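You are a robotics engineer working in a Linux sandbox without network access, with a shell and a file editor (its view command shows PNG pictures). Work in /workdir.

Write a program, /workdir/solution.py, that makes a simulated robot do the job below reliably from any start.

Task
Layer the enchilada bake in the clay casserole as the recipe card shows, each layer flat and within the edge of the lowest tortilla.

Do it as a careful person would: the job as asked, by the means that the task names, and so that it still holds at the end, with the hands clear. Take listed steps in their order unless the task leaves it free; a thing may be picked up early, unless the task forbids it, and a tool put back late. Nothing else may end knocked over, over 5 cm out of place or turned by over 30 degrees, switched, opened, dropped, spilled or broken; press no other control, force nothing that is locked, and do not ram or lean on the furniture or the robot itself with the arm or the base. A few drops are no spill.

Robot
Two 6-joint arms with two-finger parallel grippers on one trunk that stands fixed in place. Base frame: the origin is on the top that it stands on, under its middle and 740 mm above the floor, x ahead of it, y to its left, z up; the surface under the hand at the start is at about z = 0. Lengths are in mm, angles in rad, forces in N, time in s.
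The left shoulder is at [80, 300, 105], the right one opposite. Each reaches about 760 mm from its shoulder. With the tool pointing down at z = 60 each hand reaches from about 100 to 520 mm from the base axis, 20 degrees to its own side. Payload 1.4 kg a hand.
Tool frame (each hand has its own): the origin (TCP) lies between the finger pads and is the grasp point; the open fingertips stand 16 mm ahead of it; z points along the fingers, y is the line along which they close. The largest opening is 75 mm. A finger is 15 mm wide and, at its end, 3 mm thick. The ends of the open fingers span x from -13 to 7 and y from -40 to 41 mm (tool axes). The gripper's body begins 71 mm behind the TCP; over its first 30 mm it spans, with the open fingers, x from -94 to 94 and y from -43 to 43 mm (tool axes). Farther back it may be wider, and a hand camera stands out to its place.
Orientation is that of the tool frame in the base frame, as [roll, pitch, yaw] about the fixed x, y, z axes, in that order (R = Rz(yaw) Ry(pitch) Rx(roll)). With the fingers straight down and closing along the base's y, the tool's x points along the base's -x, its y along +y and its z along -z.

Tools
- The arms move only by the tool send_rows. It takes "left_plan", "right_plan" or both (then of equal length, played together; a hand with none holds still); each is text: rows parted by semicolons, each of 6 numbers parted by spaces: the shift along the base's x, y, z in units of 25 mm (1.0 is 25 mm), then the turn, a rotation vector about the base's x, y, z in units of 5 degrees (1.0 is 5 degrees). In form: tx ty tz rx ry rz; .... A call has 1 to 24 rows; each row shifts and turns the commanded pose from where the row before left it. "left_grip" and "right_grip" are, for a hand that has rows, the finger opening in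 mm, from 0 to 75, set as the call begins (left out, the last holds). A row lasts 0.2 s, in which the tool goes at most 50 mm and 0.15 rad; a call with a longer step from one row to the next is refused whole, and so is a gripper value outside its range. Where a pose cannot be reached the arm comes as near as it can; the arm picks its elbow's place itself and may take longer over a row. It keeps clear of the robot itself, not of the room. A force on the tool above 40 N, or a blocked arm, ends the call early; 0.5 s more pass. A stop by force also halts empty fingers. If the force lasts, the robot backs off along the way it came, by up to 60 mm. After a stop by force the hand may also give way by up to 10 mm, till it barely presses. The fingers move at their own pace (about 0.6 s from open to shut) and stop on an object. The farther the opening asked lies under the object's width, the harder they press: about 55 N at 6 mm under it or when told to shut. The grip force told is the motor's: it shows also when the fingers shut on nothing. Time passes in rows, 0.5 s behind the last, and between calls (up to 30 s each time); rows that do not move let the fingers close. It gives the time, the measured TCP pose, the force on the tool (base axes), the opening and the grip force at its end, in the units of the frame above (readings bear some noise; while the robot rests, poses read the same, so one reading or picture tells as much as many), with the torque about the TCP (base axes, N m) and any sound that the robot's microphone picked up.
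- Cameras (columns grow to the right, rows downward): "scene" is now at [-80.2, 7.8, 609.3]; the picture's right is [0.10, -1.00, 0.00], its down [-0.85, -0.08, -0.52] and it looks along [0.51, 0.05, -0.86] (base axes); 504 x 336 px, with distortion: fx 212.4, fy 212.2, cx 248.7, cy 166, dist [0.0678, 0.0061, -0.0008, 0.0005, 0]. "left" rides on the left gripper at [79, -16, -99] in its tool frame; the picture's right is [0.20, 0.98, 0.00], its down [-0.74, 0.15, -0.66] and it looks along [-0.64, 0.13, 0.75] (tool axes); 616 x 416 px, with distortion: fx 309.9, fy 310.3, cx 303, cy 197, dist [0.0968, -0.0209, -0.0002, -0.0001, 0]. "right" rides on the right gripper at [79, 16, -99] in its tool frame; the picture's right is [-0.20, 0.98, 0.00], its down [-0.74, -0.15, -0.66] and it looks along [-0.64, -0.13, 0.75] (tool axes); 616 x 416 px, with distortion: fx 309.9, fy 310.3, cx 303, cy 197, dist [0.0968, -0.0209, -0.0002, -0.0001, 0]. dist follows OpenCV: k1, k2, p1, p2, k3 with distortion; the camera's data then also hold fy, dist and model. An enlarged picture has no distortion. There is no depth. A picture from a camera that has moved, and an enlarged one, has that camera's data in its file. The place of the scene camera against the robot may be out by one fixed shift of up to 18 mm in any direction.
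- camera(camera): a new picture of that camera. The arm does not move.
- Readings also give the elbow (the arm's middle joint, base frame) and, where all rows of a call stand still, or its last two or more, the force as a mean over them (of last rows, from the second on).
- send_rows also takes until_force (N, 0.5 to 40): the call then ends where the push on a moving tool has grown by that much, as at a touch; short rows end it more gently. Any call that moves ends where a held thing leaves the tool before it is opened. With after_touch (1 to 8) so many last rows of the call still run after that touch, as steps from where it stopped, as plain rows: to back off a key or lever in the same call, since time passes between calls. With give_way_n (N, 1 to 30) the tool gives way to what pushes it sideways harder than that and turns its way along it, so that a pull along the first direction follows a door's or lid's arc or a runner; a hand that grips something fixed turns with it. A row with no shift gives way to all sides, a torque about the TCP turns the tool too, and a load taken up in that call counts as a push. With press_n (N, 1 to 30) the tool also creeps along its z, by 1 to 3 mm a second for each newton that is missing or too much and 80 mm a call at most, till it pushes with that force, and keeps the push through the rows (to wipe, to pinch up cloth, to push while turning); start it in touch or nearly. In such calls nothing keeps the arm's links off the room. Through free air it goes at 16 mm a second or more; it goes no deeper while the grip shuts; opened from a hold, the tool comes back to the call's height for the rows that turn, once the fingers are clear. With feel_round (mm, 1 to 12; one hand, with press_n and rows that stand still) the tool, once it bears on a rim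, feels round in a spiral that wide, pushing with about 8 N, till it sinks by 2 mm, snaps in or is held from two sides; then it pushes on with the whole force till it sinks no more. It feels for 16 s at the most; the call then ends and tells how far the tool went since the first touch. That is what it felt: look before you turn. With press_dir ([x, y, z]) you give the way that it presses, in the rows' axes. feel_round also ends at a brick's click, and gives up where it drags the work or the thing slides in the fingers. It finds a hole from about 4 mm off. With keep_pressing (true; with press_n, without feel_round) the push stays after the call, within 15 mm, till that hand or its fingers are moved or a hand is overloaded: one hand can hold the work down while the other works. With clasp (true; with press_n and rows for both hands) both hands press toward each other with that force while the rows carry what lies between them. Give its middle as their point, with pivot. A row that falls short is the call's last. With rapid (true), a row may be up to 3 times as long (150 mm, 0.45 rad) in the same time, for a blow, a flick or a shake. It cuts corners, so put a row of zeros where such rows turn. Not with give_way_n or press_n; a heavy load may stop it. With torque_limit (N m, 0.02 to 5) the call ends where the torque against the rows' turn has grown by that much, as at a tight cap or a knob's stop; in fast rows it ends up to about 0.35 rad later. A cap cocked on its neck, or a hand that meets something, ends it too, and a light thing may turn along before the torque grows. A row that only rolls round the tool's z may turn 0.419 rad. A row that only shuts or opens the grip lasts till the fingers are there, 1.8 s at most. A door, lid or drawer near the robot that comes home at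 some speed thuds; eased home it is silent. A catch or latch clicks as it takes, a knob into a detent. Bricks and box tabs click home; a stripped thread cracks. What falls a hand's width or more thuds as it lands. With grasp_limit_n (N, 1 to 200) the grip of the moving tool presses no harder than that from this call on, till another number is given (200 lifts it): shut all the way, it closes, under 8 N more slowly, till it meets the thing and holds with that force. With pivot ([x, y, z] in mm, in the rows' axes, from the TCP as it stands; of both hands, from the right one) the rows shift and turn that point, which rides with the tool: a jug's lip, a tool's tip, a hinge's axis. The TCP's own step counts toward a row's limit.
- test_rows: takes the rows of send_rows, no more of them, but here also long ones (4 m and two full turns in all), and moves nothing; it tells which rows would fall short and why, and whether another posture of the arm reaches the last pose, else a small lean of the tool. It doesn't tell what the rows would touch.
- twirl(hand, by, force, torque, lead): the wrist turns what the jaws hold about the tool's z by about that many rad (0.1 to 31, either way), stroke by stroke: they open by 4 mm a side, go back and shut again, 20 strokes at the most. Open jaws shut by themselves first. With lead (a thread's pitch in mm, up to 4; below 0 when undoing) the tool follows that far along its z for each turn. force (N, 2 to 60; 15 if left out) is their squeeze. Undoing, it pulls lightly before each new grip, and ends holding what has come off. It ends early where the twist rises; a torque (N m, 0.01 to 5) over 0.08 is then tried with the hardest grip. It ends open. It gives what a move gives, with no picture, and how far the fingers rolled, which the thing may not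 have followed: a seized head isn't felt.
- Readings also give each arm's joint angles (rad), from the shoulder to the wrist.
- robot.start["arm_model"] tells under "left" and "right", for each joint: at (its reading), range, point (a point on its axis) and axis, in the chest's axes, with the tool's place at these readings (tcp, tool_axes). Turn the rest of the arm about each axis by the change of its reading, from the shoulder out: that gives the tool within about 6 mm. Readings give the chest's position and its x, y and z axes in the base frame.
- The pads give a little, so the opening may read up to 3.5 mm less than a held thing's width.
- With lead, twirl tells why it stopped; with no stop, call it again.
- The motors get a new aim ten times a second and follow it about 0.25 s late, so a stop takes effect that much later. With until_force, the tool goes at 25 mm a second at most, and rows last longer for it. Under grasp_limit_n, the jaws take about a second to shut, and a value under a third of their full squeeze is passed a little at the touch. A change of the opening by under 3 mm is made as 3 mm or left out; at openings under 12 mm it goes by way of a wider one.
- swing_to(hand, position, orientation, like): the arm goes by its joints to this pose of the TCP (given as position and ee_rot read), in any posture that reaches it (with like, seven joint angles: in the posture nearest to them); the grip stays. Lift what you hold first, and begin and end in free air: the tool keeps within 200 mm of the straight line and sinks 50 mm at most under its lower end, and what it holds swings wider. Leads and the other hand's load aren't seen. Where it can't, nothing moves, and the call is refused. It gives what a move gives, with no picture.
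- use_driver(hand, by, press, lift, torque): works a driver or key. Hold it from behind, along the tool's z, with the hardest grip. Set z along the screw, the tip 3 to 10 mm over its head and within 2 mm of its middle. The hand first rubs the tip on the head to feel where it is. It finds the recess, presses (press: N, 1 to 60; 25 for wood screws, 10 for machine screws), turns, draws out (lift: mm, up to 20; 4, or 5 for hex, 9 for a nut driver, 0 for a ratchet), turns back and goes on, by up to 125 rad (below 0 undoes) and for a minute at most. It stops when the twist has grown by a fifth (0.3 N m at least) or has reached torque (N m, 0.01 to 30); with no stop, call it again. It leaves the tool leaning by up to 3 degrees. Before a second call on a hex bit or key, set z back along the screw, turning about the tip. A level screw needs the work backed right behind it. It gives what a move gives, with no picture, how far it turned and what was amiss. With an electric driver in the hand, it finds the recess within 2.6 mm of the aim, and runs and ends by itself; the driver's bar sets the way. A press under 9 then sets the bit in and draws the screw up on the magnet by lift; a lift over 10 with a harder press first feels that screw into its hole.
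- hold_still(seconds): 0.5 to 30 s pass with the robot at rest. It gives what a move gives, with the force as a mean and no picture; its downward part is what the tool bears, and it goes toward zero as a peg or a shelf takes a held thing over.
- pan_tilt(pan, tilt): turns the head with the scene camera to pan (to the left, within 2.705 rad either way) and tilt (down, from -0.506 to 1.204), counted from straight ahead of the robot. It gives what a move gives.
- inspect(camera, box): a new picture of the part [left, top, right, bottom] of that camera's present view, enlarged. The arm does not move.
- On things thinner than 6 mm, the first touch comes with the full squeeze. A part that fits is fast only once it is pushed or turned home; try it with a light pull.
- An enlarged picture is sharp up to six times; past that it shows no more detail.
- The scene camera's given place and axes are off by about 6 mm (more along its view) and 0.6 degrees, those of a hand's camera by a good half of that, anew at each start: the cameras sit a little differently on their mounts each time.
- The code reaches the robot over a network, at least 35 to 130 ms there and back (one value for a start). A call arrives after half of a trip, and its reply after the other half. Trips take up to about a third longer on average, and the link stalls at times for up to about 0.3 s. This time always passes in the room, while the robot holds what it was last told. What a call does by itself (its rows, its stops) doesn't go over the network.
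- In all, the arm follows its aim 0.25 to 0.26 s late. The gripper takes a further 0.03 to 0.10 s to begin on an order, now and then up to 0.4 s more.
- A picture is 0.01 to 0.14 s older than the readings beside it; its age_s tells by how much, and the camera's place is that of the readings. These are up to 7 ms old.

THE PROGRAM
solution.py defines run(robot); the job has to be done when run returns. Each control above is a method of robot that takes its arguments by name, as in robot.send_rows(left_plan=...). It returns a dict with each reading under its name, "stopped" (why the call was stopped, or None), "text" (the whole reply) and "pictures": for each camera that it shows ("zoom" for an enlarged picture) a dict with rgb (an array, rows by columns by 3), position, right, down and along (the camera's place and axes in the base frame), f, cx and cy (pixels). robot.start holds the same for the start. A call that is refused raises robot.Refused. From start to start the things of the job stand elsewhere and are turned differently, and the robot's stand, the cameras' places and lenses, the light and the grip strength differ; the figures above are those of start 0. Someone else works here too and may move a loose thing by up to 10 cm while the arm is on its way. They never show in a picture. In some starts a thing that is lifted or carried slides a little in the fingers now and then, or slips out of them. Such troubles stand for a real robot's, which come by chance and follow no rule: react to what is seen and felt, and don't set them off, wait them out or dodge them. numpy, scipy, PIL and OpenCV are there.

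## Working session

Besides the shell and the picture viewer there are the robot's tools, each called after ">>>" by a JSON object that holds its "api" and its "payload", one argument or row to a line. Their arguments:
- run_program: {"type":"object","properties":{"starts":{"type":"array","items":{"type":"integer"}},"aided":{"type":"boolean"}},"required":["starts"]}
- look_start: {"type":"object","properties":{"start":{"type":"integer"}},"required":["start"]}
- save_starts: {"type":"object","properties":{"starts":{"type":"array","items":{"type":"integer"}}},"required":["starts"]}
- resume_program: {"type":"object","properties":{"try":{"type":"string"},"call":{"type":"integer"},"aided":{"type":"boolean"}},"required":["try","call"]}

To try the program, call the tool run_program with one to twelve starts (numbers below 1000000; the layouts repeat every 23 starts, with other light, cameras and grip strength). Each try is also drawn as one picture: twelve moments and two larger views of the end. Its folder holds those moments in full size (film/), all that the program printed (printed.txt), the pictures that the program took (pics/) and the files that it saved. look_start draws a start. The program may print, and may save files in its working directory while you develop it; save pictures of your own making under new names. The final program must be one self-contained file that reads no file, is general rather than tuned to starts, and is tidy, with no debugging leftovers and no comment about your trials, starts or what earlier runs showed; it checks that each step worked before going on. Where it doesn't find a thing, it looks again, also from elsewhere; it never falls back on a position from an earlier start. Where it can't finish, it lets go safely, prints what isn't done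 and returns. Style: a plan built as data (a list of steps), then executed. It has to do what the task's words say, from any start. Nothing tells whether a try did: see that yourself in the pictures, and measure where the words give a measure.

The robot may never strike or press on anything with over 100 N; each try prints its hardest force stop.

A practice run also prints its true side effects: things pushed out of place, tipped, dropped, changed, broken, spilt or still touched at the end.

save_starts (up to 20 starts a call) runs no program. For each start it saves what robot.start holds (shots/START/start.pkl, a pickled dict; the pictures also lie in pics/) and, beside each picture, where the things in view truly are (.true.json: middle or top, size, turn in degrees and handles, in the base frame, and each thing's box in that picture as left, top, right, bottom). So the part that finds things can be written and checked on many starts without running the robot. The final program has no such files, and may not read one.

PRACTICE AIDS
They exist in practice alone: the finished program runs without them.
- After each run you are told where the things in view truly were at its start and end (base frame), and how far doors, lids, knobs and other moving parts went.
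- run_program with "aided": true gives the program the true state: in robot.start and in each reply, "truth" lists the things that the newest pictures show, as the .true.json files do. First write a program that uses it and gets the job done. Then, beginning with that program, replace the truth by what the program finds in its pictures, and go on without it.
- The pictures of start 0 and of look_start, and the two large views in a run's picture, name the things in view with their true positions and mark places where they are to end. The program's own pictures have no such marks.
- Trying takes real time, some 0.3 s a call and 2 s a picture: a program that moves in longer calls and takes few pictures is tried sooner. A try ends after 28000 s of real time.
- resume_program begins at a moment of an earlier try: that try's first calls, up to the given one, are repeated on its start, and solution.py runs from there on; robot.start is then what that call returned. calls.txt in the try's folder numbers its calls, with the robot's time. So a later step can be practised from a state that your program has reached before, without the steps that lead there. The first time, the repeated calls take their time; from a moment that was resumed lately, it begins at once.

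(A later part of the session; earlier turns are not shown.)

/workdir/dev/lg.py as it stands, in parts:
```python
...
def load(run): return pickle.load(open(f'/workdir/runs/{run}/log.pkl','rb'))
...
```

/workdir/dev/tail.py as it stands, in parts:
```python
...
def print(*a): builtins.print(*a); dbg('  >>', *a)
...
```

```bash
cd /workdir && cat src/p5*.py src/p6*.py
```

```text
# ------------------------------------------------------------------------------------ planning

def outside(*beyond):
    """The distance from a box, given how far a point lies beyond each of its sides; below 0 inside."""
    return np.sqrt((np.maximum(beyond, 0)**2).sum(0)) + np.minimum(np.max(beyond, 0), 0)


@dataclass
class Room:
    """What the arms have to keep clear of: the casserole, the card, the walls, the low things and each other."""
    arms: list
    dish: np.ndarray = None
    card: np.ndarray = None
    back_wall: float = np.inf
    right_wall: float = -np.inf
    racks: list = field(default_factory=list)
    looks: np.ndarray = field(default_factory=lambda: np.zeros(TABLE.shape[:2]))

    def on_card(self, points):
        """Points in the card's frame: x into its face, z up along it."""
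        face = self.card @ spin(Y, CARD_LEAN)
        return (points - place_of(face)) @ face[:3, :3]

    def distance(self, points):
        """How far each point is from the nearest tall thing, below 0 inside it."""
        gaps = [self.back_wall - points[..., X], points[..., Y] - self.right_wall]
        if self.dish is not None:
            out = norm(points[..., :2] - self.dish[:2])
            inner = np.interp(points[..., Z], [DISH_FLOOR, DISH.height], [DISH_FLOOR_RADIUS, DISH.radius - RIM_WIDTH])
            gaps.append(outside(np.maximum(inner - out, out - DISH.radius), points[..., Z] - DISH.height))
        if self.card is not None:
            local = self.on_card(points)
            before, past = -local[..., X], abs(local[..., Y]) - CARD_WIDTH / 2
            over = points[..., Z] - CARD_HEIGHT * np.cos(CARD_LEAN)
            gaps += [outside(abs(before + 8) - 8, past, over), outside(before, past + CARD_OVERHANG, over)]
        return np.min(gaps, 0)

    def headroom(self, points):
        """How far each point is from the slate, the racks and the toppings."""
        mounds = self.racks + [(arm.model.centre(m), m.kind.radius) for arm in self.arms
                               for m in arm.model.known(*TOPPINGS)]
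        gap = points[..., Z] - SLATE_HEIGHT
        near = points[..., Z] < 60
        low = points[near]
        gap[near] = np.min([gap[near], *(np.maximum(norm(low[:, :2] - top[:2]) - radius, low[:, Z] - top[Z])
                                         for top, radius in mounds)], 0)
        return gap

    def in_dish(self, points):
        return norm(points[..., :2] - (np.inf if self.dish is None else self.dish[:2])) < DISH.radius - RIM_WIDTH

    def hides(self, points, eye):
        """Which of the points can't be seen from there for the card or the casserole."""
        hidden = np.zeros(np.broadcast_shapes(points.shape, eye.shape)[:-1], bool)
        if self.card is not None:
            near, far = self.on_card(eye), self.on_card(points)
            crossing = far + (near - far) * far[..., :1] / (far[..., :1] - near[..., :1] + 1e-9)
            within = (abs(crossing[..., Y]) < CARD_WIDTH / 2 + 6) & (crossing[..., Z] < CARD_HEIGHT)
            hidden |= within & (far[..., X] > -3) & (near[..., X] < 0)
        if self.dish is not None:
            crossing = points + (eye - points) * (DISH.height - points[..., 2:]) / (eye[..., 2:] - points[..., 2:])
            behind = np.where(self.in_dish(points), ~self.in_dish(crossing),
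                              norm(crossing[..., :2] - self.dish[:2]) < DISH.radius)
            hidden |= behind & (points[..., Z] < DISH.height)
        return hidden

    def open_table(self, points, eye):
        """Which of the points lie on a part of the table that can be seen from there."""
        off_racks = np.all([norm(points[..., :2] - top[:2]) > radius for top, radius in self.racks], 0)
        return (self.distance(points) > 0) & ~self.hides(points, eye) & ~self.in_dish(points) & off_racks

    def clearance(self, arm, q, opening, low=False, load=None):
        """How much room the arm has at each set of joint readings, in mm; below 0 where it can't go.

        With low, the fingers may be down among the low things, and the hand close over them. load
        holds points of what hangs from the fingertips.
        """
        result = np.full(q.shape[:-1], -np.inf)
        within = joint_room(q) > 0
        q = q[within]
        links = arm.model.links(q)
        fingers, body = (carry(links[-1], points) for points in hand_shape(arm.side, opening))
        if load is not None:
            body = np.concatenate([body, tip_of(links[-1])[:, None] + load], 1)
        hand, balls = np.concatenate([fingers, body], 1), housings(links)
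        gaps = [self.distance(hand).min(1), (self.distance(balls) - HOUSING_RADII).min(1),
                (self.headroom(body) + SLATE_HEIGHT if low else self.headroom(hand)).min(1),
                self_clearance(arm.side, q, opening),
                250 * joint_room(q), 70 * (q[:, 2] - ELBOW_LEAST)]
        for other in self.arms:
            if other is not arm:
                spine = place_of(np.array(arm_links(other.side, other.joints)))
                gaps += [from_segment(np.concatenate([body, balls], 1), a, b).min(1) - girth
                         for a, b, girth in zip(spine, spine[1:], (90, 110, 120, 160))]
        result[within] = np.min(gaps, 0)
        return result

    def pose_clearance(self, arm, poses, opening, low=False, load=None):
        return self.clearance(arm, arm.model.joints(poses), opening, low, load)


def raised(poses, height):
    return shift(UP * height) @ poses


def stance(arm, heading, reach, height, pitch):
    """Joint angles that hold the fingertips straight out from the shoulder."""
    return arm.model.joints(tip_pose(at_height(arm.base + np.asarray(reach)[..., None] * level(heading), height),
                                     heading, np.radians(pitch)))


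def route(arm, room, goal, opening, load=None):
    """Stations on a short and clear way to these joint angles."""
    if joint_room(goal) < 0:
        raise NoRoom(f"the {arm.name} arm does not reach there")
    ends = np.array([arm.joints, goal])
    wanted = min(18, room.clearance(arm, ends, opening, load=load).min() - 2)
    if room.clearance(arm, np.linspace(*ends, 24), opening, load=load).min() >= wanted:
        return [goal]
    heading, posture, roll = grid(-arm.side * np.linspace(*ends[:, 0], 3), range(3), [*ends[:, 5], 0])
    hubs = stance(arm, heading, *np.array([[260, 205, 68], [340, 185, 72], [210, 150, 82]])[posture].T)
    hubs[:, 5] = roll
    above = [arm.model.joints(raised(arm.model.tool(ends), height)) for height in (30, 75)]
    stations = np.concatenate([*above, hubs])
    stations = np.r_[ends, stations[room.clearance(arm, stations, opening, load=load) >= wanted]]
    a, b = np.triu_indices(len(stations), 1)
    clear = room.clearance(arm, np.linspace(stations[a], stations[b], 14), opening, load=load).min(0)
    costs = np.zeros((len(stations),) * 2)
    costs[a, b] = np.where(clear >= min(wanted, 6),
                           0.5 + norm(stations[a] - stations[b]) + 0.4 * np.maximum(wanted - clear, 0), 0)
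    onward = dijkstra(costs, directed=False, indices=1, return_predecessors=True)[1]
    if onward[0] < 0:
        raise NoRoom(f"the {arm.name} arm has no clear way")
    way = [onward[0]]
    while way[-1] != 1:
        way.append(onward[way[-1]])
    return list(stations[way])


def viewpoint(arm, room, points, distance, unlike):
    """Joint angles from which the hand camera has a steep, open view of the points, unlike some earlier ones."""
    centre = points.mean(0)
    width, height = arm.model.lens.size
    turn, pitch, roll, column, far = grid(np.radians([-70, -35, 0, 35, 70]), np.radians(np.arange(45, 110, 9)),
                                          np.radians(np.arange(-108, 109, 24)), np.linspace(0.2, 0.8, 5), [1, 1.3, 1.6])
    tools = tip_pose(np.zeros(3), bearing(centre - arm.base) + turn, pitch, roll)
    cameras = tools @ arm.model.mounted()
    spots = np.c_[column * width, (0.2 + 0.4 * abs(column - 0.5)) * height]
    rays = np.einsum("nij,nj->ni", cameras[:, :3, :3], arm.model.lens.rays(spots))
    eyes = centre - (far * distance)[:, None] * rays
    poses = shift(eyes - place_of(cameras)) @ tools
    joints = arm.model.joints(poses)
    usable = room.clearance(arm, joints, 0) > 22
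    if not usable.any():
        raise NoRoom(f"the {arm.name} camera can't get a view")
    shown = lookup(arm.model.free_view(0), arm.model.project(poses[usable] @ arm.model.mounted(), points))
    shown &= ~room.hides(points, eyes[usable, None])
    joints = joints[usable]
    score = 2 * shown.mean(-1) - 2 * rays[usable, Z] - 0.8 * far[usable] - 0.12 * norm(joints - arm.joints)
    for earlier in unlike:
        score += 0.6 * np.minimum(norm(joints - earlier), 1.0)
    return joints[score.argmax()]


def resting(arm, room):
    """Joint angles at which the arm is drawn in and turned out of the other one's way."""
    options = stance(arm, arm.side * np.radians(np.arange(45, -20, -5)), 215, 160, 76)
    return options[np.minimum(room.clearance(arm, options, arm.opening), 22).argmax()]


# ------------------------------------------------------------------------------------ handling

FINGER_LEAN = np.radians(19)
SHEET_OPENING, UNDER_SHEET, SLIDE_UNDER, SHEET_FORCE = 35.0, 10.5, 6.0, 200.0
PAD_WIDTH, PINCH_MARGIN, PINCH_FORCE, PINCH_PLAY = 12.0, 9.0, 4.5, 4.5
FINGERS_OVER_FLOOR, ABOVE_TOPPING, ABOVE_STACK = 1.0, 45.0, 55.0
SPOT_RING, SHEET_SPRING = 33.0, 2.0
LET_GO_ABOVE = 13.0  # the sauced sheets squirt away from under the lightest push, so nothing is pressed down


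@dataclass
class Hold:
    """How the hand stands to a thing; each field may also be a row of choices.

    offset leads from the thing's middle to the fingertips: along the heading, to its left, and up.
    """
    offset: np.ndarray
    heading: np.ndarray
    pitch: np.ndarray
    roll: np.ndarray
    opening: np.ndarray

    def __getitem__(self, index):
        return Hold(*(part[index] for part in vars(self).values()))

    def turned(self, heading, pitch):
        same = np.ones_like(heading)
        return Hold(np.outer(same, self.offset), heading, pitch, same * self.roll, same * self.opening)

    def pose(self, centre, ahead=0.0, up=0.0, out=0.0):
        """The tool's pose, shifted ahead and up, and drawn back along the fingers by out."""
        offset = self.offset + vector(ahead - out * np.cos(self.pitch), 0, up + out * np.sin(self.pitch))
        lean = FINGER_LEAN * abs(np.sin(self.roll))
        return shift(centre) @ spin(Z, self.heading) @ tip_pose(offset, 0, self.pitch, self.roll, lean)

    def above(self, centre, height):
        return self.pose(centre, -0.7 * height * np.cos(self.pitch), height)


def finger_ends(poses, opening):
    """Points on the last 30 mm of both fingers."""
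    finger = np.r_[FINGER_OUTLINE[1:6], subdivide(FINGER_OUTLINE[1:6], 4), [[-18, 5, 1]]]
    return np.concatenate([carry(poses @ shift(vector(0, sign * opening / 2, 0)), on_finger(finger, sign, 0))
                           for sign in (-1, 1)], -2)


def beside(points, top, radius):
    """How far the points keep from a low round thing, for each row of them."""
    return np.maximum(norm(points[..., :2] - top[:2]) - radius, 3 * (points[..., Z] - top[Z])).min(-1)


def awkward(arm, holds, place):
    """From 0 where the fingers point away from the shoulder to 1 where they point back at it."""
    return np.sin((holds.heading - bearing(place - arm.base)) / 2)**2


def crowding(clear):
    return 5 * np.exp(-np.maximum(clear, 0) / 9)


def cheapest(holds, cost, usable, what):
    if not usable.any():
        raise NoRoom(f"there is no room to {what}")
    best = np.where(usable, cost, np.inf).argmin()
    return holds[best], cost[best]


def edge_holds(model, sheet):
    """Ways to take a sheet by its edge, with one finger over it and one under it."""
    heading, aside, pitch, roll = grid(np.radians(np.arange(0, 360, 5)), np.arange(-15, 16, 3.0),
                                       np.radians(np.arange(49, 70, 4)), [-np.pi / 2, np.pi / 2])
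    spokes = sheet.outline(model.state) - model.centre(sheet)
    radius = np.interp(heading + np.pi - aside / sheet.kind.radius, bearing(spokes), norm(spokes), period=2 * np.pi)
    opening = np.maximum(SHEET_OPENING, (UNDER_SHEET + 4) / np.cos(pitch))
    lower = vector((UNDER_SHEET - 0.5) / np.tan(pitch) - 2 - np.sqrt(radius**2 - aside**2), aside, -UNDER_SHEET)
    return Hold(lower + opening[:, None] / 2 * vector(np.sin(pitch), 0, np.cos(pitch)), heading, pitch, roll, opening)


def room_in_rack(model, sheet, slats, holds):
    """How far the fingers keep from the slats and from the other sheets as they go in and shut."""
    centre, pitch, (heading, gap) = model.centre(sheet), SLAT_PITCH[sheet.kind], slats
    points = np.concatenate([finger_ends(holds.pose(centre, ahead), opening) for ahead, opening
                             in ((-SLIDE_UNDER, holds.opening), (0, holds.opening), (0, SHEET_THICKNESS))], -2)
    off_gap = abs(((points - centre) @ level(heading + np.pi / 2) - gap + pitch / 2) % pitch - pitch / 2)
    gaps = [np.maximum((pitch - SLAT_WIDTH) / 2 - off_gap, 3 * (points[..., Z] - SLAT_HEIGHT)).min(-1)]
    return np.min(gaps + [beside(points, model.centre(other) + UP, other.kind.radius)
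                          for other in model.known(*SHEETS) if other is not sheet], 0)


def choose_edge(arm, room, sheet, slats, stack):
    """The best way to take a sheet off its rack, among those in which it can also be laid on the stack.

    In a steep or one-sided grip a sheet may turn a little, which matters most where it has to match the lowest.
    """
    centre = arm.model.centre(sheet)
    holds = edge_holds(arm.model, sheet)
    holds = holds[joint_room(arm.model.joints(holds.pose(centre))) > 0]
    spare = room_in_rack(arm.model, sheet, slats, holds)
    holds, spare = holds[spare > 1.5], spare[spare > 1.5]
    way = np.array([holds.pose(centre), holds.pose(centre, -SLIDE_UNDER, 20, 28)])
    clear = room.pose_clearance(arm, way, SHEET_OPENING, low=True).min(0)
    leeway = 2.5 if sheet.kind is TORTILLA and stack[Z] > DISH_FLOOR else 7
    cost = ((abs(holds.offset[:, Y]) / 2 + abs(np.degrees(holds.pitch) - 57)) / leeway
            + awkward(arm, holds, centre) + crowding(clear) - 0.6 * np.minimum(spare, 6))
    for roll in np.unique(holds.roll):
        typical = Hold(vector(20 - sheet.kind.radius, 0, 9), 0, 0, roll, SHEET_OPENING)
        try:
            cost[holds.roll == roll] += choose_trailing(arm, room, sheet.kind, typical, stack, 10)[1]
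        except NoRoom:
            clear[holds.roll == roll] = 0
    return cheapest(holds, cost, clear > 7, f"take the {sheet.kind.name}")[0]


def peeling(arm, room, kind, hold, centre):
    """Poses that lift a sheet off its rack, tipping the hand over no more than the wrist needs."""
    poses = []
    for part in np.linspace(0.1, 1, 8):
        pitches = hold.pitch + np.radians(np.arange(0, 70, 2))
        holds = hold.turned(np.full_like(pitches, hold.heading), pitches)
        options = holds.pose(centre, 40 * part, 2 * kind.radius * part)
        usable = room.pose_clearance(arm, options, SHEET_THICKNESS, low=True) > 9
        if not usable.any():
            break
        hold = holds[usable.argmax()]
        poses.append(options[usable.argmax()])
    return poses or [hold.pose(centre, up=20)]


def hanging(kind):
    """Points round the room that a thing takes up under the fingertips."""
    if kind in TOPPINGS:
        return ring(-6 * UP, kind.radius + 4, 8)
    return np.r_[ring((20 - kind.radius) * UP, kind.radius, 8), ring((15 - 2 * kind.radius) * UP, 30, 6)]


def trailing(kind, hold, stack):
    """Poses that bring a hanging sheet over the stack, set its far edge down and draw it out flat."""
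    free, sunk = kind.radius - hold.offset[..., X], DISH.height - stack[Z]
    over_rim = free + max(sunk + 9, 16)
    if kind is TORTILLA and sunk > 28:  # it would fold under on the casserole's floor, unless drawn in over the rim
        way = [(free + 43, over_rim), (free + 43, over_rim - 28), (free - 4, over_rim - 54), (free - 44, 64), (34, 32)]
    else:
        way = [(free - 7, free - 4), (0.58 * free - 10, 0.62 * free - 9)]
    return np.array([hold.pose(stack, ahead, up) for ahead, up in [(free - 22, over_rim), *way, (8, 11), (0, 0)]])


def choose_trailing(arm, room, kind, hold, stack, least=2):
    """The best way to lay a sheet on the stack, and its cost."""
    turn, pitch = grid(np.radians(np.arange(-120, 121, 6)), np.radians(np.arange(46, 75, 4)))
    holds = hold.turned(bearing(stack - arm.base) + turn, pitch)
    way = np.r_[trailing(kind, holds, stack), [holds.pose(stack, out=27), holds.pose(stack, up=50, out=34)]]
    clear = room.pose_clearance(arm, way, 12, low=True).min(0)
    cost = abs(turn) / 2 + abs(np.degrees(pitch) - 58) / 7 + crowding(clear)
    return cheapest(holds, cost, clear > least, f"lay the {kind.name}")


def pinches(kind, turns):
    """For each turn of the heading from a topping's own x: the best place for the pads, its width, and how unsure."""
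    cells = np.arange(-26, 26.1, 0.5)
    pad, best = int(PAD_WIDTH), []
    for turn in turns:
        points = vector(cells[:, None], cells[None, :], 0) @ spin(Z, turn)[:3, :3].T
        shape = kind.covers(points[..., X], points[..., Y])
        faces, touches, slants = [], [], []
        for sign in (-1, 1):
            profile = sliding_window_view(np.where(shape, sign * cells, -30).max(1), 2 * pad + 1)
            faces.append(profile.max(1))
            touching = profile > faces[-1][:, None] - 0.8
            touches.append((touching * cells[52 - pad:53 + pad]).sum(1) / touching.sum(1))
            slants.append(abs(np.gradient(gaussian_filter(faces[-1], 2), 0.5)))
        ahead, width = cells[pad:-pad], faces[0] + faces[1]
        off_middle = abs(ahead - cells @ shape.sum(1) / shape.sum())
        unsure = abs(touches[0] - touches[1]) / 8 + off_middle / 12 + np.minimum(slants[0] + slants[1], 3)
        unsure = uniform_filter1d(np.where(width > 12, unsure, 9), 13)
        i = unsure.argmin()
        near = slice(max(i - 8, 0), i + 9)
        left, right = faces[1][near].max(), faces[0][near].max()
        best.append((ahead[i], (left - right) / 2, left + right, unsure[i]))
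    return np.transpose(best)


def leans(lie, heading):
    """A topping's tilt up along a heading, and across it."""
    return lie.tilt * np.cos(heading - lie.uphill), lie.tilt * abs(np.sin(heading - lie.uphill))


def choose_pinch(arm, room, topping, laid):
    """The best way to take a topping between the fingertips; laid are the places of those on the stack."""
    model, kind, lie = arm.model, topping.kind, topping.lie
    centre, headings = model.centre(topping), np.radians(np.arange(0, 360, 5))
    which, pitch, short = grid(range(len(headings)), np.radians(np.r_[42:50:1.5, 52:91:4]), [0, 0.5, 1])
    ahead, aside, width, unsure = pinches(kind, headings - topping.yaw)[:, which]
    rise, sway = leans(lie, headings[which])
    ahead += TOPPING_THICKNESS / 2 * np.sin(rise)
    depth = np.minimum(TOPPING_THICKNESS - ahead * np.tan(rise), centre[Z]) - FINGERS_OVER_FLOOR
    flat = np.interp(np.degrees(pitch + rise), [46, 56, 72, 90], [1, 0.45, 0.1, 0])  # flat fingers must reach well past
    offset = vector(ahead - 1.5 + flat * (15.5 - 10 * short), aside, 5.6 * np.cos(pitch) - depth)
    holds = Hold(offset, headings[which], pitch, 0 * pitch, width + 2 * PINCH_MARGIN)
    points = finger_ends(holds.pose(centre), holds.opening)
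    over_step = (points - centre) @ level(lie.uphill) > lie.edge - 3
    shallower = np.maximum(over_step * (lie.step + FINGERS_OVER_FLOOR - points[..., Z]), 0).max(-1)
    holds.offset[:, Z] += shallower
    way = np.array([holds.pose(centre), holds.above(centre, ABOVE_TOPPING)])
    clear = room.pose_clearance(arm, way, 60, low=True).min(0)
    others = [(model.centre(other), other.kind.radius) for other in model.known(*TOPPINGS) if other is not topping]
    others += room.racks + [(place, kind.radius) for place in laid]
    spare = np.min([beside(points, *other) for other in others], 0)
    cost = (unsure * (1.5 + flat * (1.5 + 3 * short)) + short * flat + abs(np.degrees(pitch + rise) - 72) / 15
            + (np.degrees(sway) / 7)**2 + shallower / 1.5 + awkward(arm, holds, centre) / 2
            + crowding(clear) - np.minimum(spare, 8) / 4)
    return cheapest(holds, cost, clear > 3, f"take the {kind.name}")[0]


def choose_sweep(arm, room, foot, across):
    """Poses that draw the fingertips across a slice on edge, high enough to tip it over and to miss flat ones."""
    heading, pitch, way = grid(np.radians(np.arange(0, 360, 15)), np.radians(np.arange(49, 91, 9)), [0, np.pi])
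    holds = Hold((TOPPING_THICKNESS + 4) * UP, heading, pitch, 0 * pitch, 0)
    poses = np.array([holds.pose(foot + gone * level(across + way), up=up)
                      for gone, up in ((-27, 40), (-27, 0), (14, 0), (14, 40))])
    clear = room.pose_clearance(arm, poses, 0, low=True).min(0)
    cost = abs(np.degrees(pitch) - 76) / 15 + awkward(arm, holds, foot) + crowding(clear)
    return cheapest(poses.swapaxes(0, 1), cost, clear > 6, "tip a slice over")[0]


def as_if_level(hold, topping, tip_from_middle):
    """How a topping is held, told as if it lay level, and a little lower for what stays unsure of its tilt."""
    rise, sway = leans(topping.lie, hold.heading)
    offset = tip_from_middle @ (spin(Z, hold.heading) @ spin(Y, -rise))[:3, :3]
    offset[Y] = hold.offset[Y]
    offset[Z] += topping.kind.radius * (sway + topping.lie.tilt / 4)
    return replace(hold, offset=offset, pitch=hold.pitch + rise)


def free_spots(heading, laid):
    """Where the next topping may go, from the stack's middle: a triangle's corners, else where most room is left."""
    spots = np.r_[SPOT_RING * level(heading + np.radians([0, 120, 240])), ring(np.zeros(3), SPOT_RING + 2, 24)]
    gaps = norm(spots[:, None] - np.reshape(laid, (-1, 3))).min(1, initial=np.inf)
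    return spots[:3][gaps[:3] > 45] if gaps[:3].max() > 45 else spots[[gaps.argmax()]]


def choose_setting(arm, room, kind, hold, spot, outward):
    """The best way to set a topping down with its face at the spot, tilted as little as can be.

    At the heading outward, its own x points away from the stack's middle. It is turned so as to reach into the
    gaps on both sides of it, where the next tortilla would sag.
    """
    heading, tilt = grid(np.radians(np.arange(0, 360, 6)), np.radians(np.arange(-24, 25, 3)))
    holds = hold.turned(heading, hold.pitch + tilt)
    holds.offset[:, Z] += LET_GO_ABOVE + 0.8 * kind.radius * abs(np.sin(tilt))
    way = np.array([holds.pose(spot, up=up) for up in (0, ABOVE_STACK / 2, ABOVE_STACK)])
    clear = room.pose_clearance(arm, way, hold.opening, low=True).min(0)
    bears = sum((kind.points() @ level(outward - heading + gap).T).max(0) for gap in (-np.pi / 3, np.pi / 3))
    cost = abs(np.degrees(tilt)) / 6 + awkward(arm, holds, spot) + crowding(clear) - bears / 5
    return cheapest(holds, cost, clear > 5, f"set the {kind.name} down")
```

```bash
cd /workdir && cat mk.sh && cat dev/pinchlog.py && ls runs/029_start19 | head -20 && grep -n "grip\|mushroom" runs/029_start19/printed.txt | head -30
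```

```text
#!/bin/bash
cat src/p*.py dev/log.py $1 dev/tail.py > solution.py
import pickle,glob,sys,numpy as np
rows=[]
for d in sorted(glob.glob('/workdir/runs/02*_start*')):
    try: st,C=pickle.load(open(d+'/log.pkl','rb'))
    except Exception: continue
    for i,(name,kw,tag,r) in enumerate(C):
        if kw.get('grasp_limit_n',99)<50:
            h='left' if 'left_plan' in kw else 'right'
            if r[h+'_gripper_width']<14: continue
            seq=[(r[h+'_gripper_width'],r[h+'_gripper_force'])]; slip=None; lim=kw['grasp_limit_n']; cmd=C[i+1][1].get(h+'_grip')
            for j in range(i+1,min(i+12,len(C))):
                n2,k2,t2,r2=C[j]
                if n2!='send_rows': continue
                if j>i+1 and h+'_grip' in k2: break
                seq.append((r2[h+'_gripper_width'],r2[h+'_gripper_force']))
                if r2['stopped']: slip=(j-i,r2['stopped'][:18],k2[h+'_plan'].count(';')+1); break
            rows.append(dict(run=d.split('/')[-1],kind='mush' if 'mush' in tag else 'onio' if 'onion' in tag else 'jala',seq=seq,slip=slip,lim=lim,cmd=cmd,dt=r['time']-C[i-1][3].get('time',0)))
pickle.dump(rows,open('/workdir/tmp/pinch.pkl','wb'))
for k in ('mush','onio','jala'):
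    R=[x for x in rows if x['kind']==k and len(x['seq'])>1]
    f0=np.array([x['seq'][0][1] for x in R]); f1=np.array([x['seq'][1][1] for x in R]); dw=np.array([x['seq'][0][0]-x['seq'][1][0] for x in R])
    print(k,len(R),'f0',np.percentile(f0,[0,10,50,90,99,100]).round(1),'f1',np.percentile(f1,[0,10,50,90,99,100]).round(1),'dw',np.percentile(dw,[0,10,50,90,99,100]).round(1))
for x in rows:
    if x['slip'] or max(f for w,f in x['seq'])>9.5: print(x['run'],x['kind'],x['lim'],round(x['dt'],1),x['slip'],x['seq'][:5])
calls.txt
dbg.txt
film
film.png
log.pkl
notes.pkl
pics
printed.txt
snaps.pkl
solution.py
1:layer 3, mushroom slice 1 of 3: forced
2:layer 3, mushroom slice 2 of 3: stopped in row 4 (right hand): the held thing left the tool; the commanded pose is now the measured one
3:layer 3, mushroom slice 2 of 3: forced
4:layer 3, mushroom slice 3 of 3: no mushroom slice is to be seen
5:layer 3, mushroom slice 3 of 3: no mushroom slice is to be seen
6:layer 3, mushroom slice 3 of 3: no mushroom slice is to be seen
7:layer 3, mushroom slice 3 of 3: no mushroom slice is to be seen
8:layer 3, mushroom slice 3 of 3: no mushroom slice is to be seen
9:layer 3, mushroom slice 3 of 3: no mushroom slice is to be seen
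10:layer 3, mushroom slice 3 of 3: no mushroom slice is to be seen
11:layer 3, mushroom slice 3 of 3: no mushroom slice is to be seen
12:layer 3, mushroom slice 3 of 3: the right arm fell short
```

```bash
cd /workdir && sed -n 305,335p src/p4_vision.py >/dev/null; sed -n 148,172p src/p4_vision.py; python3 dev/pinchlog.py 2>&1 | tail -60
```

```text
    dishes = [s for s in high.find(DISH, 0.36, 0.6)
              if ring_tint(model, shot, RED, s.centre, DISH.radius - RIM_WIDTH / 2) > 0.44]
    sheets = [s for kind in SHEETS for s in low.find(kind, 0.28, 0.6)
              if ring_tint(model, shot, RED, s.centre, 0.8 * kind.radius) < 0.55 and looks_right(model, shot, s)]
    return dishes[:1] + sorted(sheets, key=lambda s: -s.score)


def spot_rounds(model, shot, rough=False):
    """Brings the round things' landmarks up to date with a shot; rough is for an arm not yet calibrated."""
    sightings = sight_rounds(model, shot)
    again = {model.nearest(sighting.kind, sighting.centre, 45): sighting.pixel for sighting in sightings[::-1]}
    again.pop(None, None)
    if rough and again:
        model.fit_points(shot, list(again), list(again.values()), 6.0)
    for landmark in follow_rounds(model, shot):
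        model.drop(landmark)
    for sighting in sightings:
        kind = sighting.kind
        centre = model.locate(shot, sighting.pixel, kind.height)
        if any(norm(model.centre(other) - centre) < 0.7 * (kind.radius + other.kind.radius)
               for other in model.known(*ROUNDS)):
            continue
        before = model.state, model.covariance
        landmark = model.add(kind, centre)
        model.fit_rounds(shot, [landmark], (16, 8, 4, 3))
mush 130 f0 [ 1.2  3.1  5.5 10.8 13.3 14.4] f1 [ 0.   3.2  4.9  6.1  6.8 17.6] dw [-0.3  0.   0.2  2.   4.9  6.6]
onio 98 f0 [ 2.5  3.   5.8  8.3 17.4 18.6] f1 [ 0.8  3.   6.   8.2 18.1 36.1] dw [-1.1  0.   0.   0.  20.7 22.1]
jala 93 f0 [ 2.5  3.5  5.9  7.3 10.5 15.7] f1 [0.  3.3 5.8 7.  8.7 8.7] dw [-0.3  0.   0.   0.   4.7  4.9]
020_start11 mush 4.5 2.3 None [(29.7, 11.3), (28.8, 5.7), (28.8, 6.3), (28.8, 6.5), (28.8, 6.4)]
020_start11 onio 4.5 2.4 None [(40.3, 18.6), (41.2, 8.8), (41.2, 8.2), (41.2, 8.9), (41.2, 8.6)]
020_start15 mush 4.5 2.4 (2, 'stopped in row 14 ', 24) [(31.9, 4.4), (31.9, 5.2), (0.0, 0.1)]
020_start16 mush 4.5 2.2 None [(30.6, 11.1), (29.3, 5.2), (29.3, 4.7), (29.3, 4.9), (29.3, 5.2)]
020_start16 mush 4.5 2.3 None [(31.1, 12.4), (29.8, 5.6), (29.8, 5.7), (29.8, 6.0), (29.8, 6.1)]
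020_start20 mush 4.5 2.2 None [(31.9, 3.0), (25.3, 17.6), (25.1, 6.5), (25.1, 7.1), (25.1, 6.8)]
020_start20 onio 4.5 2.4 None [(40.7, 17.4), (41.8, 7.8), (41.8, 8.0), (41.8, 7.6), (41.8, 7.7)]
020_start22 mush 4.5 2.2 None [(31.0, 10.4), (30.1, 5.6), (30.1, 5.2), (30.1, 5.7), (30.1, 4.8)]
020_start25 mush 4.5 2.1 None [(33.4, 11.2), (32.0, 4.9), (32.0, 5.2), (32.0, 5.1), (32.0, 5.2)]
020_start25 onio 4.5 3.6 (1, 'stopped in row 3 (', 5) [(20.7, 4.8), (0.0, 36.1)]
020_start25 jala 4.5 2.3 None [(26.5, 15.7), (26.7, 7.6), (26.7, 7.2), (26.7, 6.8), (26.7, 7.4)]
020_start30 mush 4.5 2.2 None [(33.4, 9.9), (32.0, 5.3), (32.0, 6.1), (32.0, 5.3), (32.0, 5.8)]
020_start31 mush 4.5 2.1 None [(31.7, 10.8), (29.8, 5.7), (29.8, 5.7), (29.8, 5.9), (29.8, 5.4)]
020_start31 onio 4.5 2.3 (1, 'stopped in row 4 (', 4) [(22.1, 4.4), (0.0, 0.8)]
022_start0 mush 4.5 2.2 None [(33.0, 11.3), (31.6, 5.3), (31.6, 5.3), (31.6, 5.2)]
022_start0 mush 4.5 2.1 None [(32.3, 10.5), (31.6, 6.9), (31.6, 6.2), (31.6, 6.3), (31.6, 6.4)]
022_start0 mush 4.5 2.1 None [(32.0, 9.6), (29.6, 6.3), (29.9, 5.2), (29.9, 5.9), (29.6, 6.1)]
022_start10 mush 4.5 2.1 None [(30.5, 10.8), (29.4, 5.7), (29.4, 5.0), (29.4, 5.7)]
022_start13 mush 4.5 2.3 (1, 'stopped in row 2 (', 5) [(32.8, 1.2), (27.8, 0.0)]
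022_start3 mush 4.5 2.2 None [(32.6, 10.1), (31.7, 6.1), (31.7, 6.0), (31.7, 6.1), (31.7, 5.2)]
023_start13 mush 4.5 2.2 None [(33.2, 11.2), (31.8, 5.7), (31.8, 5.9), (31.8, 5.9), (31.8, 5.4)]
023_start13 mush 4.5 2.1 None [(34.4, 10.0), (32.4, 5.5), (32.4, 5.4), (32.4, 4.7), (32.4, 5.1)]
023_start22 mush 4.5 2.1 None [(32.9, 11.8), (31.6, 5.8), (31.6, 6.1), (31.6, 5.9), (31.6, 6.8)]
023_start37 mush 4.5 2.1 None [(31.1, 12.8), (29.7, 6.0), (29.7, 5.2), (29.7, 5.6), (29.7, 5.5)]
023_start37 mush 4.5 2.1 None [(29.7, 10.1), (29.0, 5.9), (29.0, 6.4), (29.0, 5.2), (29.0, 6.6)]
026_start0 mush 4.5 2.2 None [(32.6, 10.4), (31.6, 6.4), (31.6, 6.8), (31.6, 6.4), (31.6, 5.8)]
026_start1 mush 4.5 2.2 None [(32.8, 13.5), (31.4, 6.3), (31.4, 6.3), (31.4, 6.6), (31.4, 6.5)]
026_start1 jala 4.5 1.9 None [(33.9, 10.0), (33.0, 3.9), (33.0, 4.2), (33.0, 4.1), (33.0, 4.2)]
026_start16 onio 4.5 2.2 None [(41.6, 11.8), (42.0, 8.2), (42.0, 8.0), (42.0, 8.0), (42.0, 8.3)]
026_start20 mush 4.5 2.3 None [(30.8, 12.2), (29.5, 5.5), (29.5, 5.6), (29.5, 5.7), (29.5, 5.6)]
026_start5 mush 4.5 2.2 None [(31.9, 10.8), (29.8, 5.9), (29.8, 5.3), (29.8, 5.7), (29.8, 5.3)]
026_start5 onio 4.5 2.4 None [(42.1, 6.9), (40.9, 17.5), (42.0, 7.6), (42.0, 8.0), (42.0, 8.5)]
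026_start5 jala 4.5 1.9 (1, 'stopped in row 4 (', 4) [(31.3, 3.4), (26.6, 0.1)]
026_start6 mush 4.5 2.2 None [(32.9, 9.9), (31.8, 5.5), (31.8, 5.0), (31.8, 5.9), (31.8, 5.0)]
026_start6 mush 4.5 2.2 None [(31.5, 14.4), (29.0, 5.9), (29.0, 6.1), (29.0, 6.2), (29.0, 5.9)]
026_start6 onio 4.5 2.2 None [(41.6, 17.1), (42.0, 8.2), (42.0, 7.9), (42.0, 7.9), (42.0, 8.9)]
029_start13 mush 4.5 2.2 None [(30.8, 9.7), (29.6, 4.9), (29.6, 5.3), (29.6, 5.1)]
029_start19 mush 4.5 2.4 (1, 'stopped in row 4 (', 4) [(29.7, 10.7), (25.3, 0.1)]
```

```bash
cd /workdir && python3 - <<'E'
import pickle,numpy as np
st,C=pickle.load(open('runs/029_start19/log.pkl','rb'))
for i,(name,kw,tag,r) in enumerate(C):
    if kw.get('grasp_limit_n',99)<50:
        h='left' if 'left_plan' in kw else 'right'
        print(i,tag,r[h+'_gripper_width'],r[h+'_gripper_force'])
        if abs(r[h+'_gripper_width']-29.7)<0.05:
            for j in range(i-3,i+5):
                n,k,t,rr=C[j]
                print('   ',j,n,{a:(b if 'plan' not in a else b.count(';')+1) for a,b in k.items()},t, rr.get('time'), rr.get(h+'_position'),rr.get(h+'_gripper_width'),rr.get(h+'_gripper_force'),rr.get(h+'_wrist_force'),rr.get('stopped'))
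            print(C[i][3]['text'])
            print(C[i+1][3]['text'])
E
grep -n -i "mush" runs/029_start19/dbg.txt | head -30 | cut -c1-220; cat dev/exp_g.py
```

```text
133 layer 3, mushroom slice 1 of 3 33.0 4.0
153 layer 3, mushroom slice 2 of 3 29.7 10.7
    150 camera {'camera': 'right'} layer 3, mushroom slice 2 of 3 None None None None None None
    151 send_rows {'right_plan': 4} layer 3, mushroom slice 2 of 3 251.2 [437.0, -219.7, 44.7] 52.8 0.0 [-0.1, -1.1, 2.1] None
    152 send_rows {'right_plan': 6} layer 3, mushroom slice 2 of 3 253.0 [439.8, -221.0, 27.4] 52.8 0.1 [-0.3, 0.1, 1.3] None
    153 send_rows {'grasp_limit_n': 4.5, 'right_grip': 0.0, 'right_plan': 2} layer 3, mushroom slice 2 of 3 255.4 [438.6, -219.6, 26.5] 29.7 10.7 [2.3, -0.3, 1.4] None
    154 send_rows {'right_grip': 25.2, 'right_plan': 4} layer 3, mushroom slice 2 of 3 257.3 [430.3, -222.1, 69.4] 25.3 0.1 [-0.2, -0.6, 0.5] stopped in row 4 (right hand): the held thing left the tool; the commanded pose is now the measured one
    155 send_rows {'right_plan': 6} layer 3, mushroom slice 2 of 3 259.1 [429.8, -222.1, 117.4] 25.3 0.0 [-0.8, -0.6, -1.4] None
    156 send_rows {'right_grip': 0.0, 'right_plan': 2} layer 3, mushroom slice 2 of 3 261.3 [430.1, -222.7, 118.9] 0.0 27.2 [-0.6, -0.1, -0.9] None
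    157 send_rows {'right_grip': 0.0, 'right_plan': 10} layer 3, mushroom slice 2 of 3 264.1 [313.0, -56.4, 170.2] 0.0 27.3 [5.3, 0.6, 1.8] None
time: 255.4
left_position: [208.0, 449.8, 177.5]
left_ee_rot: [3.119, 0.234, -2.403]
left_wrist_force: [-0.1, -1.3, -0.1]
left_mean force: [-0.15, -0.56, -0.3]
left_ft_torque: [-0.02, -0.03, 0.03]
left_gripper_width: 0.0
left_gripper_force: 45.7
left_joint angles: [-0.773, -0.258, 0.0, 1.826, 1.34, 1.587, -0.033]
left_elbow: [26.2, 266.9, 360.1]
right_position: [438.6, -219.6, 26.5]
right_ee_rot: [-3.136, 0.325, -3.032]
right_wrist_force: [2.3, -0.3, 1.4]
right_mean force: [-0.78, 0.3, 1.24]
right_ft_torque: [0.02, 0.1, 0.06]
right_gripper_width: 29.7
right_gripper_force: 10.7
right_joint angles: [0.215, 0.367, 0.0, 1.782, 0.672, 1.611, 0.099]
right_elbow: [172.0, -276.0, 352.1]
right joints allow a turn about the tool's z of: [1.92, -2.269]
chest position: [0.0, -0.0, 104.9]
chest axes: [[1.0, 0.0, 0.0], [0.0, 1.0, 0.0], [0.0, 0.0, 1.0]]
time: 257.3
left_position: [208.2, 449.6, 177.5]
left_ee_rot: [3.119, 0.234, -2.403]
left_wrist_force: [-0.3, 0.4, -0.1]
left_ft_torque: [-0.03, 0.01, -0.02]
left_gripper_width: 0.0
left_gripper_force: 45.0
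left_joint angles: [-0.771, -0.258, 0.0, 1.826, 1.34, 1.585, -0.031]
left_elbow: [26.2, 266.9, 360.1]
right_position: [430.3, -222.1, 69.4]
right_ee_rot: [-3.131, 0.325, -3.042]
right_wrist_force: [-0.2, -0.6, 0.5]
right_ft_torque: [0.01, 0.01, -0.02]
right_gripper_width: 25.3
right_gripper_force: 0.1
right_joint angles: [0.215, 0.291, 0.0, 1.705, 0.824, 1.618, 0.108]
right_elbow: [154.1, -278.8, 358.1]
right joints allow a turn about the tool's z of: [1.92, -2.269]
chest position: [0.0, -0.0, 104.9]
chest axes: [[1.0, 0.0, 0.0], [0.0, 1.0, 0.0], [0.0, 0.0, 1.0]]
stopped in row 4 (right hand): the held thing left the tool; the commanded pose is now the measured one
211 layer 3, mushroom slice 2 of 3 29.7 6.1
    208 camera {'camera': 'right'} layer 3, mushroom slice 2 of 3 None None None None None None
    209 send_rows {'right_plan': 5} layer 3, mushroom slice 2 of 3 360.8 [386.9, -128.1, 34.4] 53.7 0.0 [0.4, -0.8, 2.4] None
    210 send_rows {'right_plan': 5} layer 3, mushroom slice 2 of 3 362.4 [386.8, -124.5, 18.0] 53.7 0.0 [-0.1, -1.3, 2.1] None
    211 send_rows {'grasp_limit_n': 4.5, 'right_grip': 0.0, 'right_plan': 2} layer 3, mushroom slice 2 of 3 364.8 [386.8, -125.4, 17.8] 29.7 6.1 [-2.7, -0.6, 2.7] None
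    212 send_rows {'right_grip': 25.2, 'right_plan': 4} layer 3, mushroom slice 2 of 3 366.3 [387.2, -133.9, 61.2] 29.5 5.7 [0.8, 1.0, -1.9] None
    213 send_rows {'right_plan': 12} layer 3, mushroom slice 2 of 3 370.3 [372.0, -4.3, 95.1] 29.5 5.6 [-2.1, -2.1, -1.1] None
    214 send_rows {'right_grip': 38.5, 'right_plan': 3} layer 3, mushroom slice 2 of 3 371.5 [366.1, 21.2, 96.1] 38.5 0.1 [-3.6, -6.0, -2.8] None
    215 send_rows {'right_plan': 6} layer 3, mushroom slice 2 of 3 373.3 [365.8, 20.6, 145.9] 38.5 0.0 [-4.0, -5.3, -3.2] None
time: 364.8
left_position: [208.0, 449.7, 177.5]
left_ee_rot: [3.119, 0.234, -2.403]
left_wrist_force: [0.8, 0.0, 0.1]
left_mean force: [-0.02, -0.08, -0.12]
left_ft_torque: [-0.02, 0.0, -0.03]
left_gripper_width: 0.0
left_gripper_force: 45.4
left_joint angles: [-0.773, -0.258, 0.0, 1.826, 1.34, 1.587, -0.033]
left_elbow: [26.2, 266.9, 360.1]
right_position: [386.8, -125.4, 17.8]
right_ee_rot: [-3.128, 0.312, -1.382]
right_wrist_force: [-2.7, -0.6, 2.7]
right_mean force: [-1.86, -1.49, 1.37]
right_ft_torque: [0.01, 0.02, -0.05]
right_gripper_width: 29.7
right_gripper_force: 6.1
right_joint angles: [0.468, 0.393, 0.0, 1.766, 0.881, 1.274, -1.274]
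right_elbow: [168.1, -245.1, 348.9]
right joints allow a turn about the tool's z of: [3.491, -0.698]
chest position: [0.0, -0.0, 104.9]
chest axes: [[1.0, 0.0, 0.0], [0.0, 1.0, 0.0], [0.0, 0.0, 1.0]]
time: 366.3
left_position: [208.1, 449.7, 177.5]
left_ee_rot: [3.119, 0.234, -2.403]
left_wrist_force: [-0.7, 0.0, -0.6]
left_ft_torque: [-0.01, -0.03, -0.02]
left_gripper_width: 0.0
left_gripper_force: 45.3
left_joint angles: [-0.773, -0.258, 0.0, 1.826, 1.34, 1.587, -0.033]
left_elbow: [26.2, 266.9, 360.1]
right_position: [387.2, -133.9, 61.2]
right_ee_rot: [-3.131, 0.314, -1.379]
right_wrist_force: [0.8, 1.0, -1.9]
right_ft_torque: [0.01, -0.05, -0.03]
right_gripper_width: 29.5
right_gripper_force: 5.7
right_joint angles: [0.445, 0.34, 0.0, 1.658, 1.051, 1.269, -1.302]
right_elbow: [158.0, -252.8, 353.9]
right joints allow a turn about the tool's z of: [3.491, -0.698]
chest position: [0.0, -0.0, 104.9]
chest axes: [[1.0, 0.0, 0.0], [0.0, 1.0, 0.0], [0.0, 0.0, 1.0]]
24:== layer 3, mushroom slice 1 of 3 t 196 cpu 23
28:   DROP mushroom slice tip [318,-2,78] from dish 32 twist 0
29:  >> layer 3, mushroom slice 1 of 3: forced
32:== layer 3, mushroom slice 2 of 3 t 239 cpu 29
37:  >> layer 3, mushroom slice 2 of 3: stopped in row 4 (right hand): the held thing left the tool; the commanded pose is now the measured one
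51:   DROP mushroom slice tip [374,-6,79] from dish 48 twist 0
52:  >> layer 3, mushroom slice 2 of 3: forced
55:== layer 3, mushroom slice 3 of 3 t 381 cpu 49
80:  >> layer 3, mushroom slice 3 of 3: no mushroom slice is to be seen
102:  >> layer 3, mushroom slice 3 of 3: no mushroom slice is to be seen
114:  >> layer 3, mushroom slice 3 of 3: no mushroom slice is to be seen
121:  >> layer 3, mushroom slice 3 of 3: no mushroom slice is to be seen
137:  >> layer 3, mushroom slice 3 of 3: no mushroom slice is to be seen
156:  >> layer 3, mushroom slice 3 of 3: no mushroom slice is to be seen
188:  >> layer 3, mushroom slice 3 of 3: no mushroom slice is to be seen
191:  >> layer 3, mushroom slice 3 of 3: no mushroom slice is to be seen
194:  >> layer 3, mushroom slice 3 of 3: the right arm fell short
# forced drops at random times of the carry
LIMIT = 3000
RECIPE[:] = RECIPE[:6]
_G = dict(held=None, left=None, count={}, edge=[])
_send = Arm.send
def _drop_send(arm, aims, grip=None, **o):
    rb = arm.robot; c = rb.S['cook']
    rng = _G.setdefault('rng', np.random.default_rng(int(abs(rb.start['pictures']['left']['f']) * 1000)))
    if not c or not c.held or c.held.kind in SHEETS or c.slipped: return _send(arm, aims, grip, **o)
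    if c.held is not _G['held']:
        _G['held'] = c.held; n = _G['count'].get(rb.tag, 0)
        _G['left'] = int(rng.uniform(3, 42)) if rng.random() < (0.9, 0.6, 0)[min(n, 2)] else None
    if _G['left'] is None or (grip and grip > arm.opening): return _send(arm, aims, grip, **o)
    if _G['left'] >= len(aims):
        _G['left'] -= len(aims); return _send(arm, aims, grip, **o)
    k, _G['left'] = _G['left'], None
    _G['count'][rb.tag] = _G['count'].get(rb.tag, 0) + 1
    if k: _send(arm, aims[:k], grip, **o)
    twist = 0
    if arm.tip[Z] > 90 and rng.random() < 0.7:
        for _ in range(10):
            q = arm.joints.copy(); twist = rng.uniform(0.6, 1.1) * rng.choice([-1, 1]); q[rng.choice([3, 4])] += twist
            if c.room.clearance(arm, np.linspace(arm.joints, q, 6), arm.opening, load=hanging(c.held.kind)).min() > 15:
                _send(arm, np.linspace(arm.joints, q, 9)[1:]); break
            twist = 0
    w = arm.opening
    dbg('   DROP', c.held.kind.name, 'tip', _r(arm.tip), 'from dish', _r(norm((arm.tip - c.room.dish)[:2])), 'twist', _r(np.degrees(twist)))
    _send(arm, np.array([arm.aim] * 2) if twist else np.r_[aims[k:k + 3]], w + 9)
    _G['after'] = rb.tag
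    raise Slipped('forced')
Arm.send = _drop_send
_look = Arm.look
def _look2(arm):
    shot = _look(arm)
    for t in arm.robot.truth or []:
        if any(s in t['name'] for s in ('mush', 'onion', 'jala')) and (t.get('tilt') or 0) > 35 and not any(norm(np.array(t['centre']) - p) < 6 for p in _G['edge']):
            _G['edge'].append(np.array(t['centre'])); dbg('   TILTED', t['name'][:5], _r(t['centre']), 'tilt', t['tilt'], 'snap', len(arm.robot.snaps))
    return shot
Arm.look = _look2
_lump = find_lump
def find_lump(model, shot, room, centre, within):
    r = _lump(model, shot, room, centre, within)
    if r: dbg('   lump', within, _r(r[0]), _r(np.degrees(r[1])), 'snap', len(room.arms[0].robot.snaps) - 1)
    return r
_tip = Cook.tip_over
def _tip2(c, arm, foot, across): dbg('   TIP', _r(foot)); return _tip(c, arm, foot, across)
Cook.tip_over = _tip2
```

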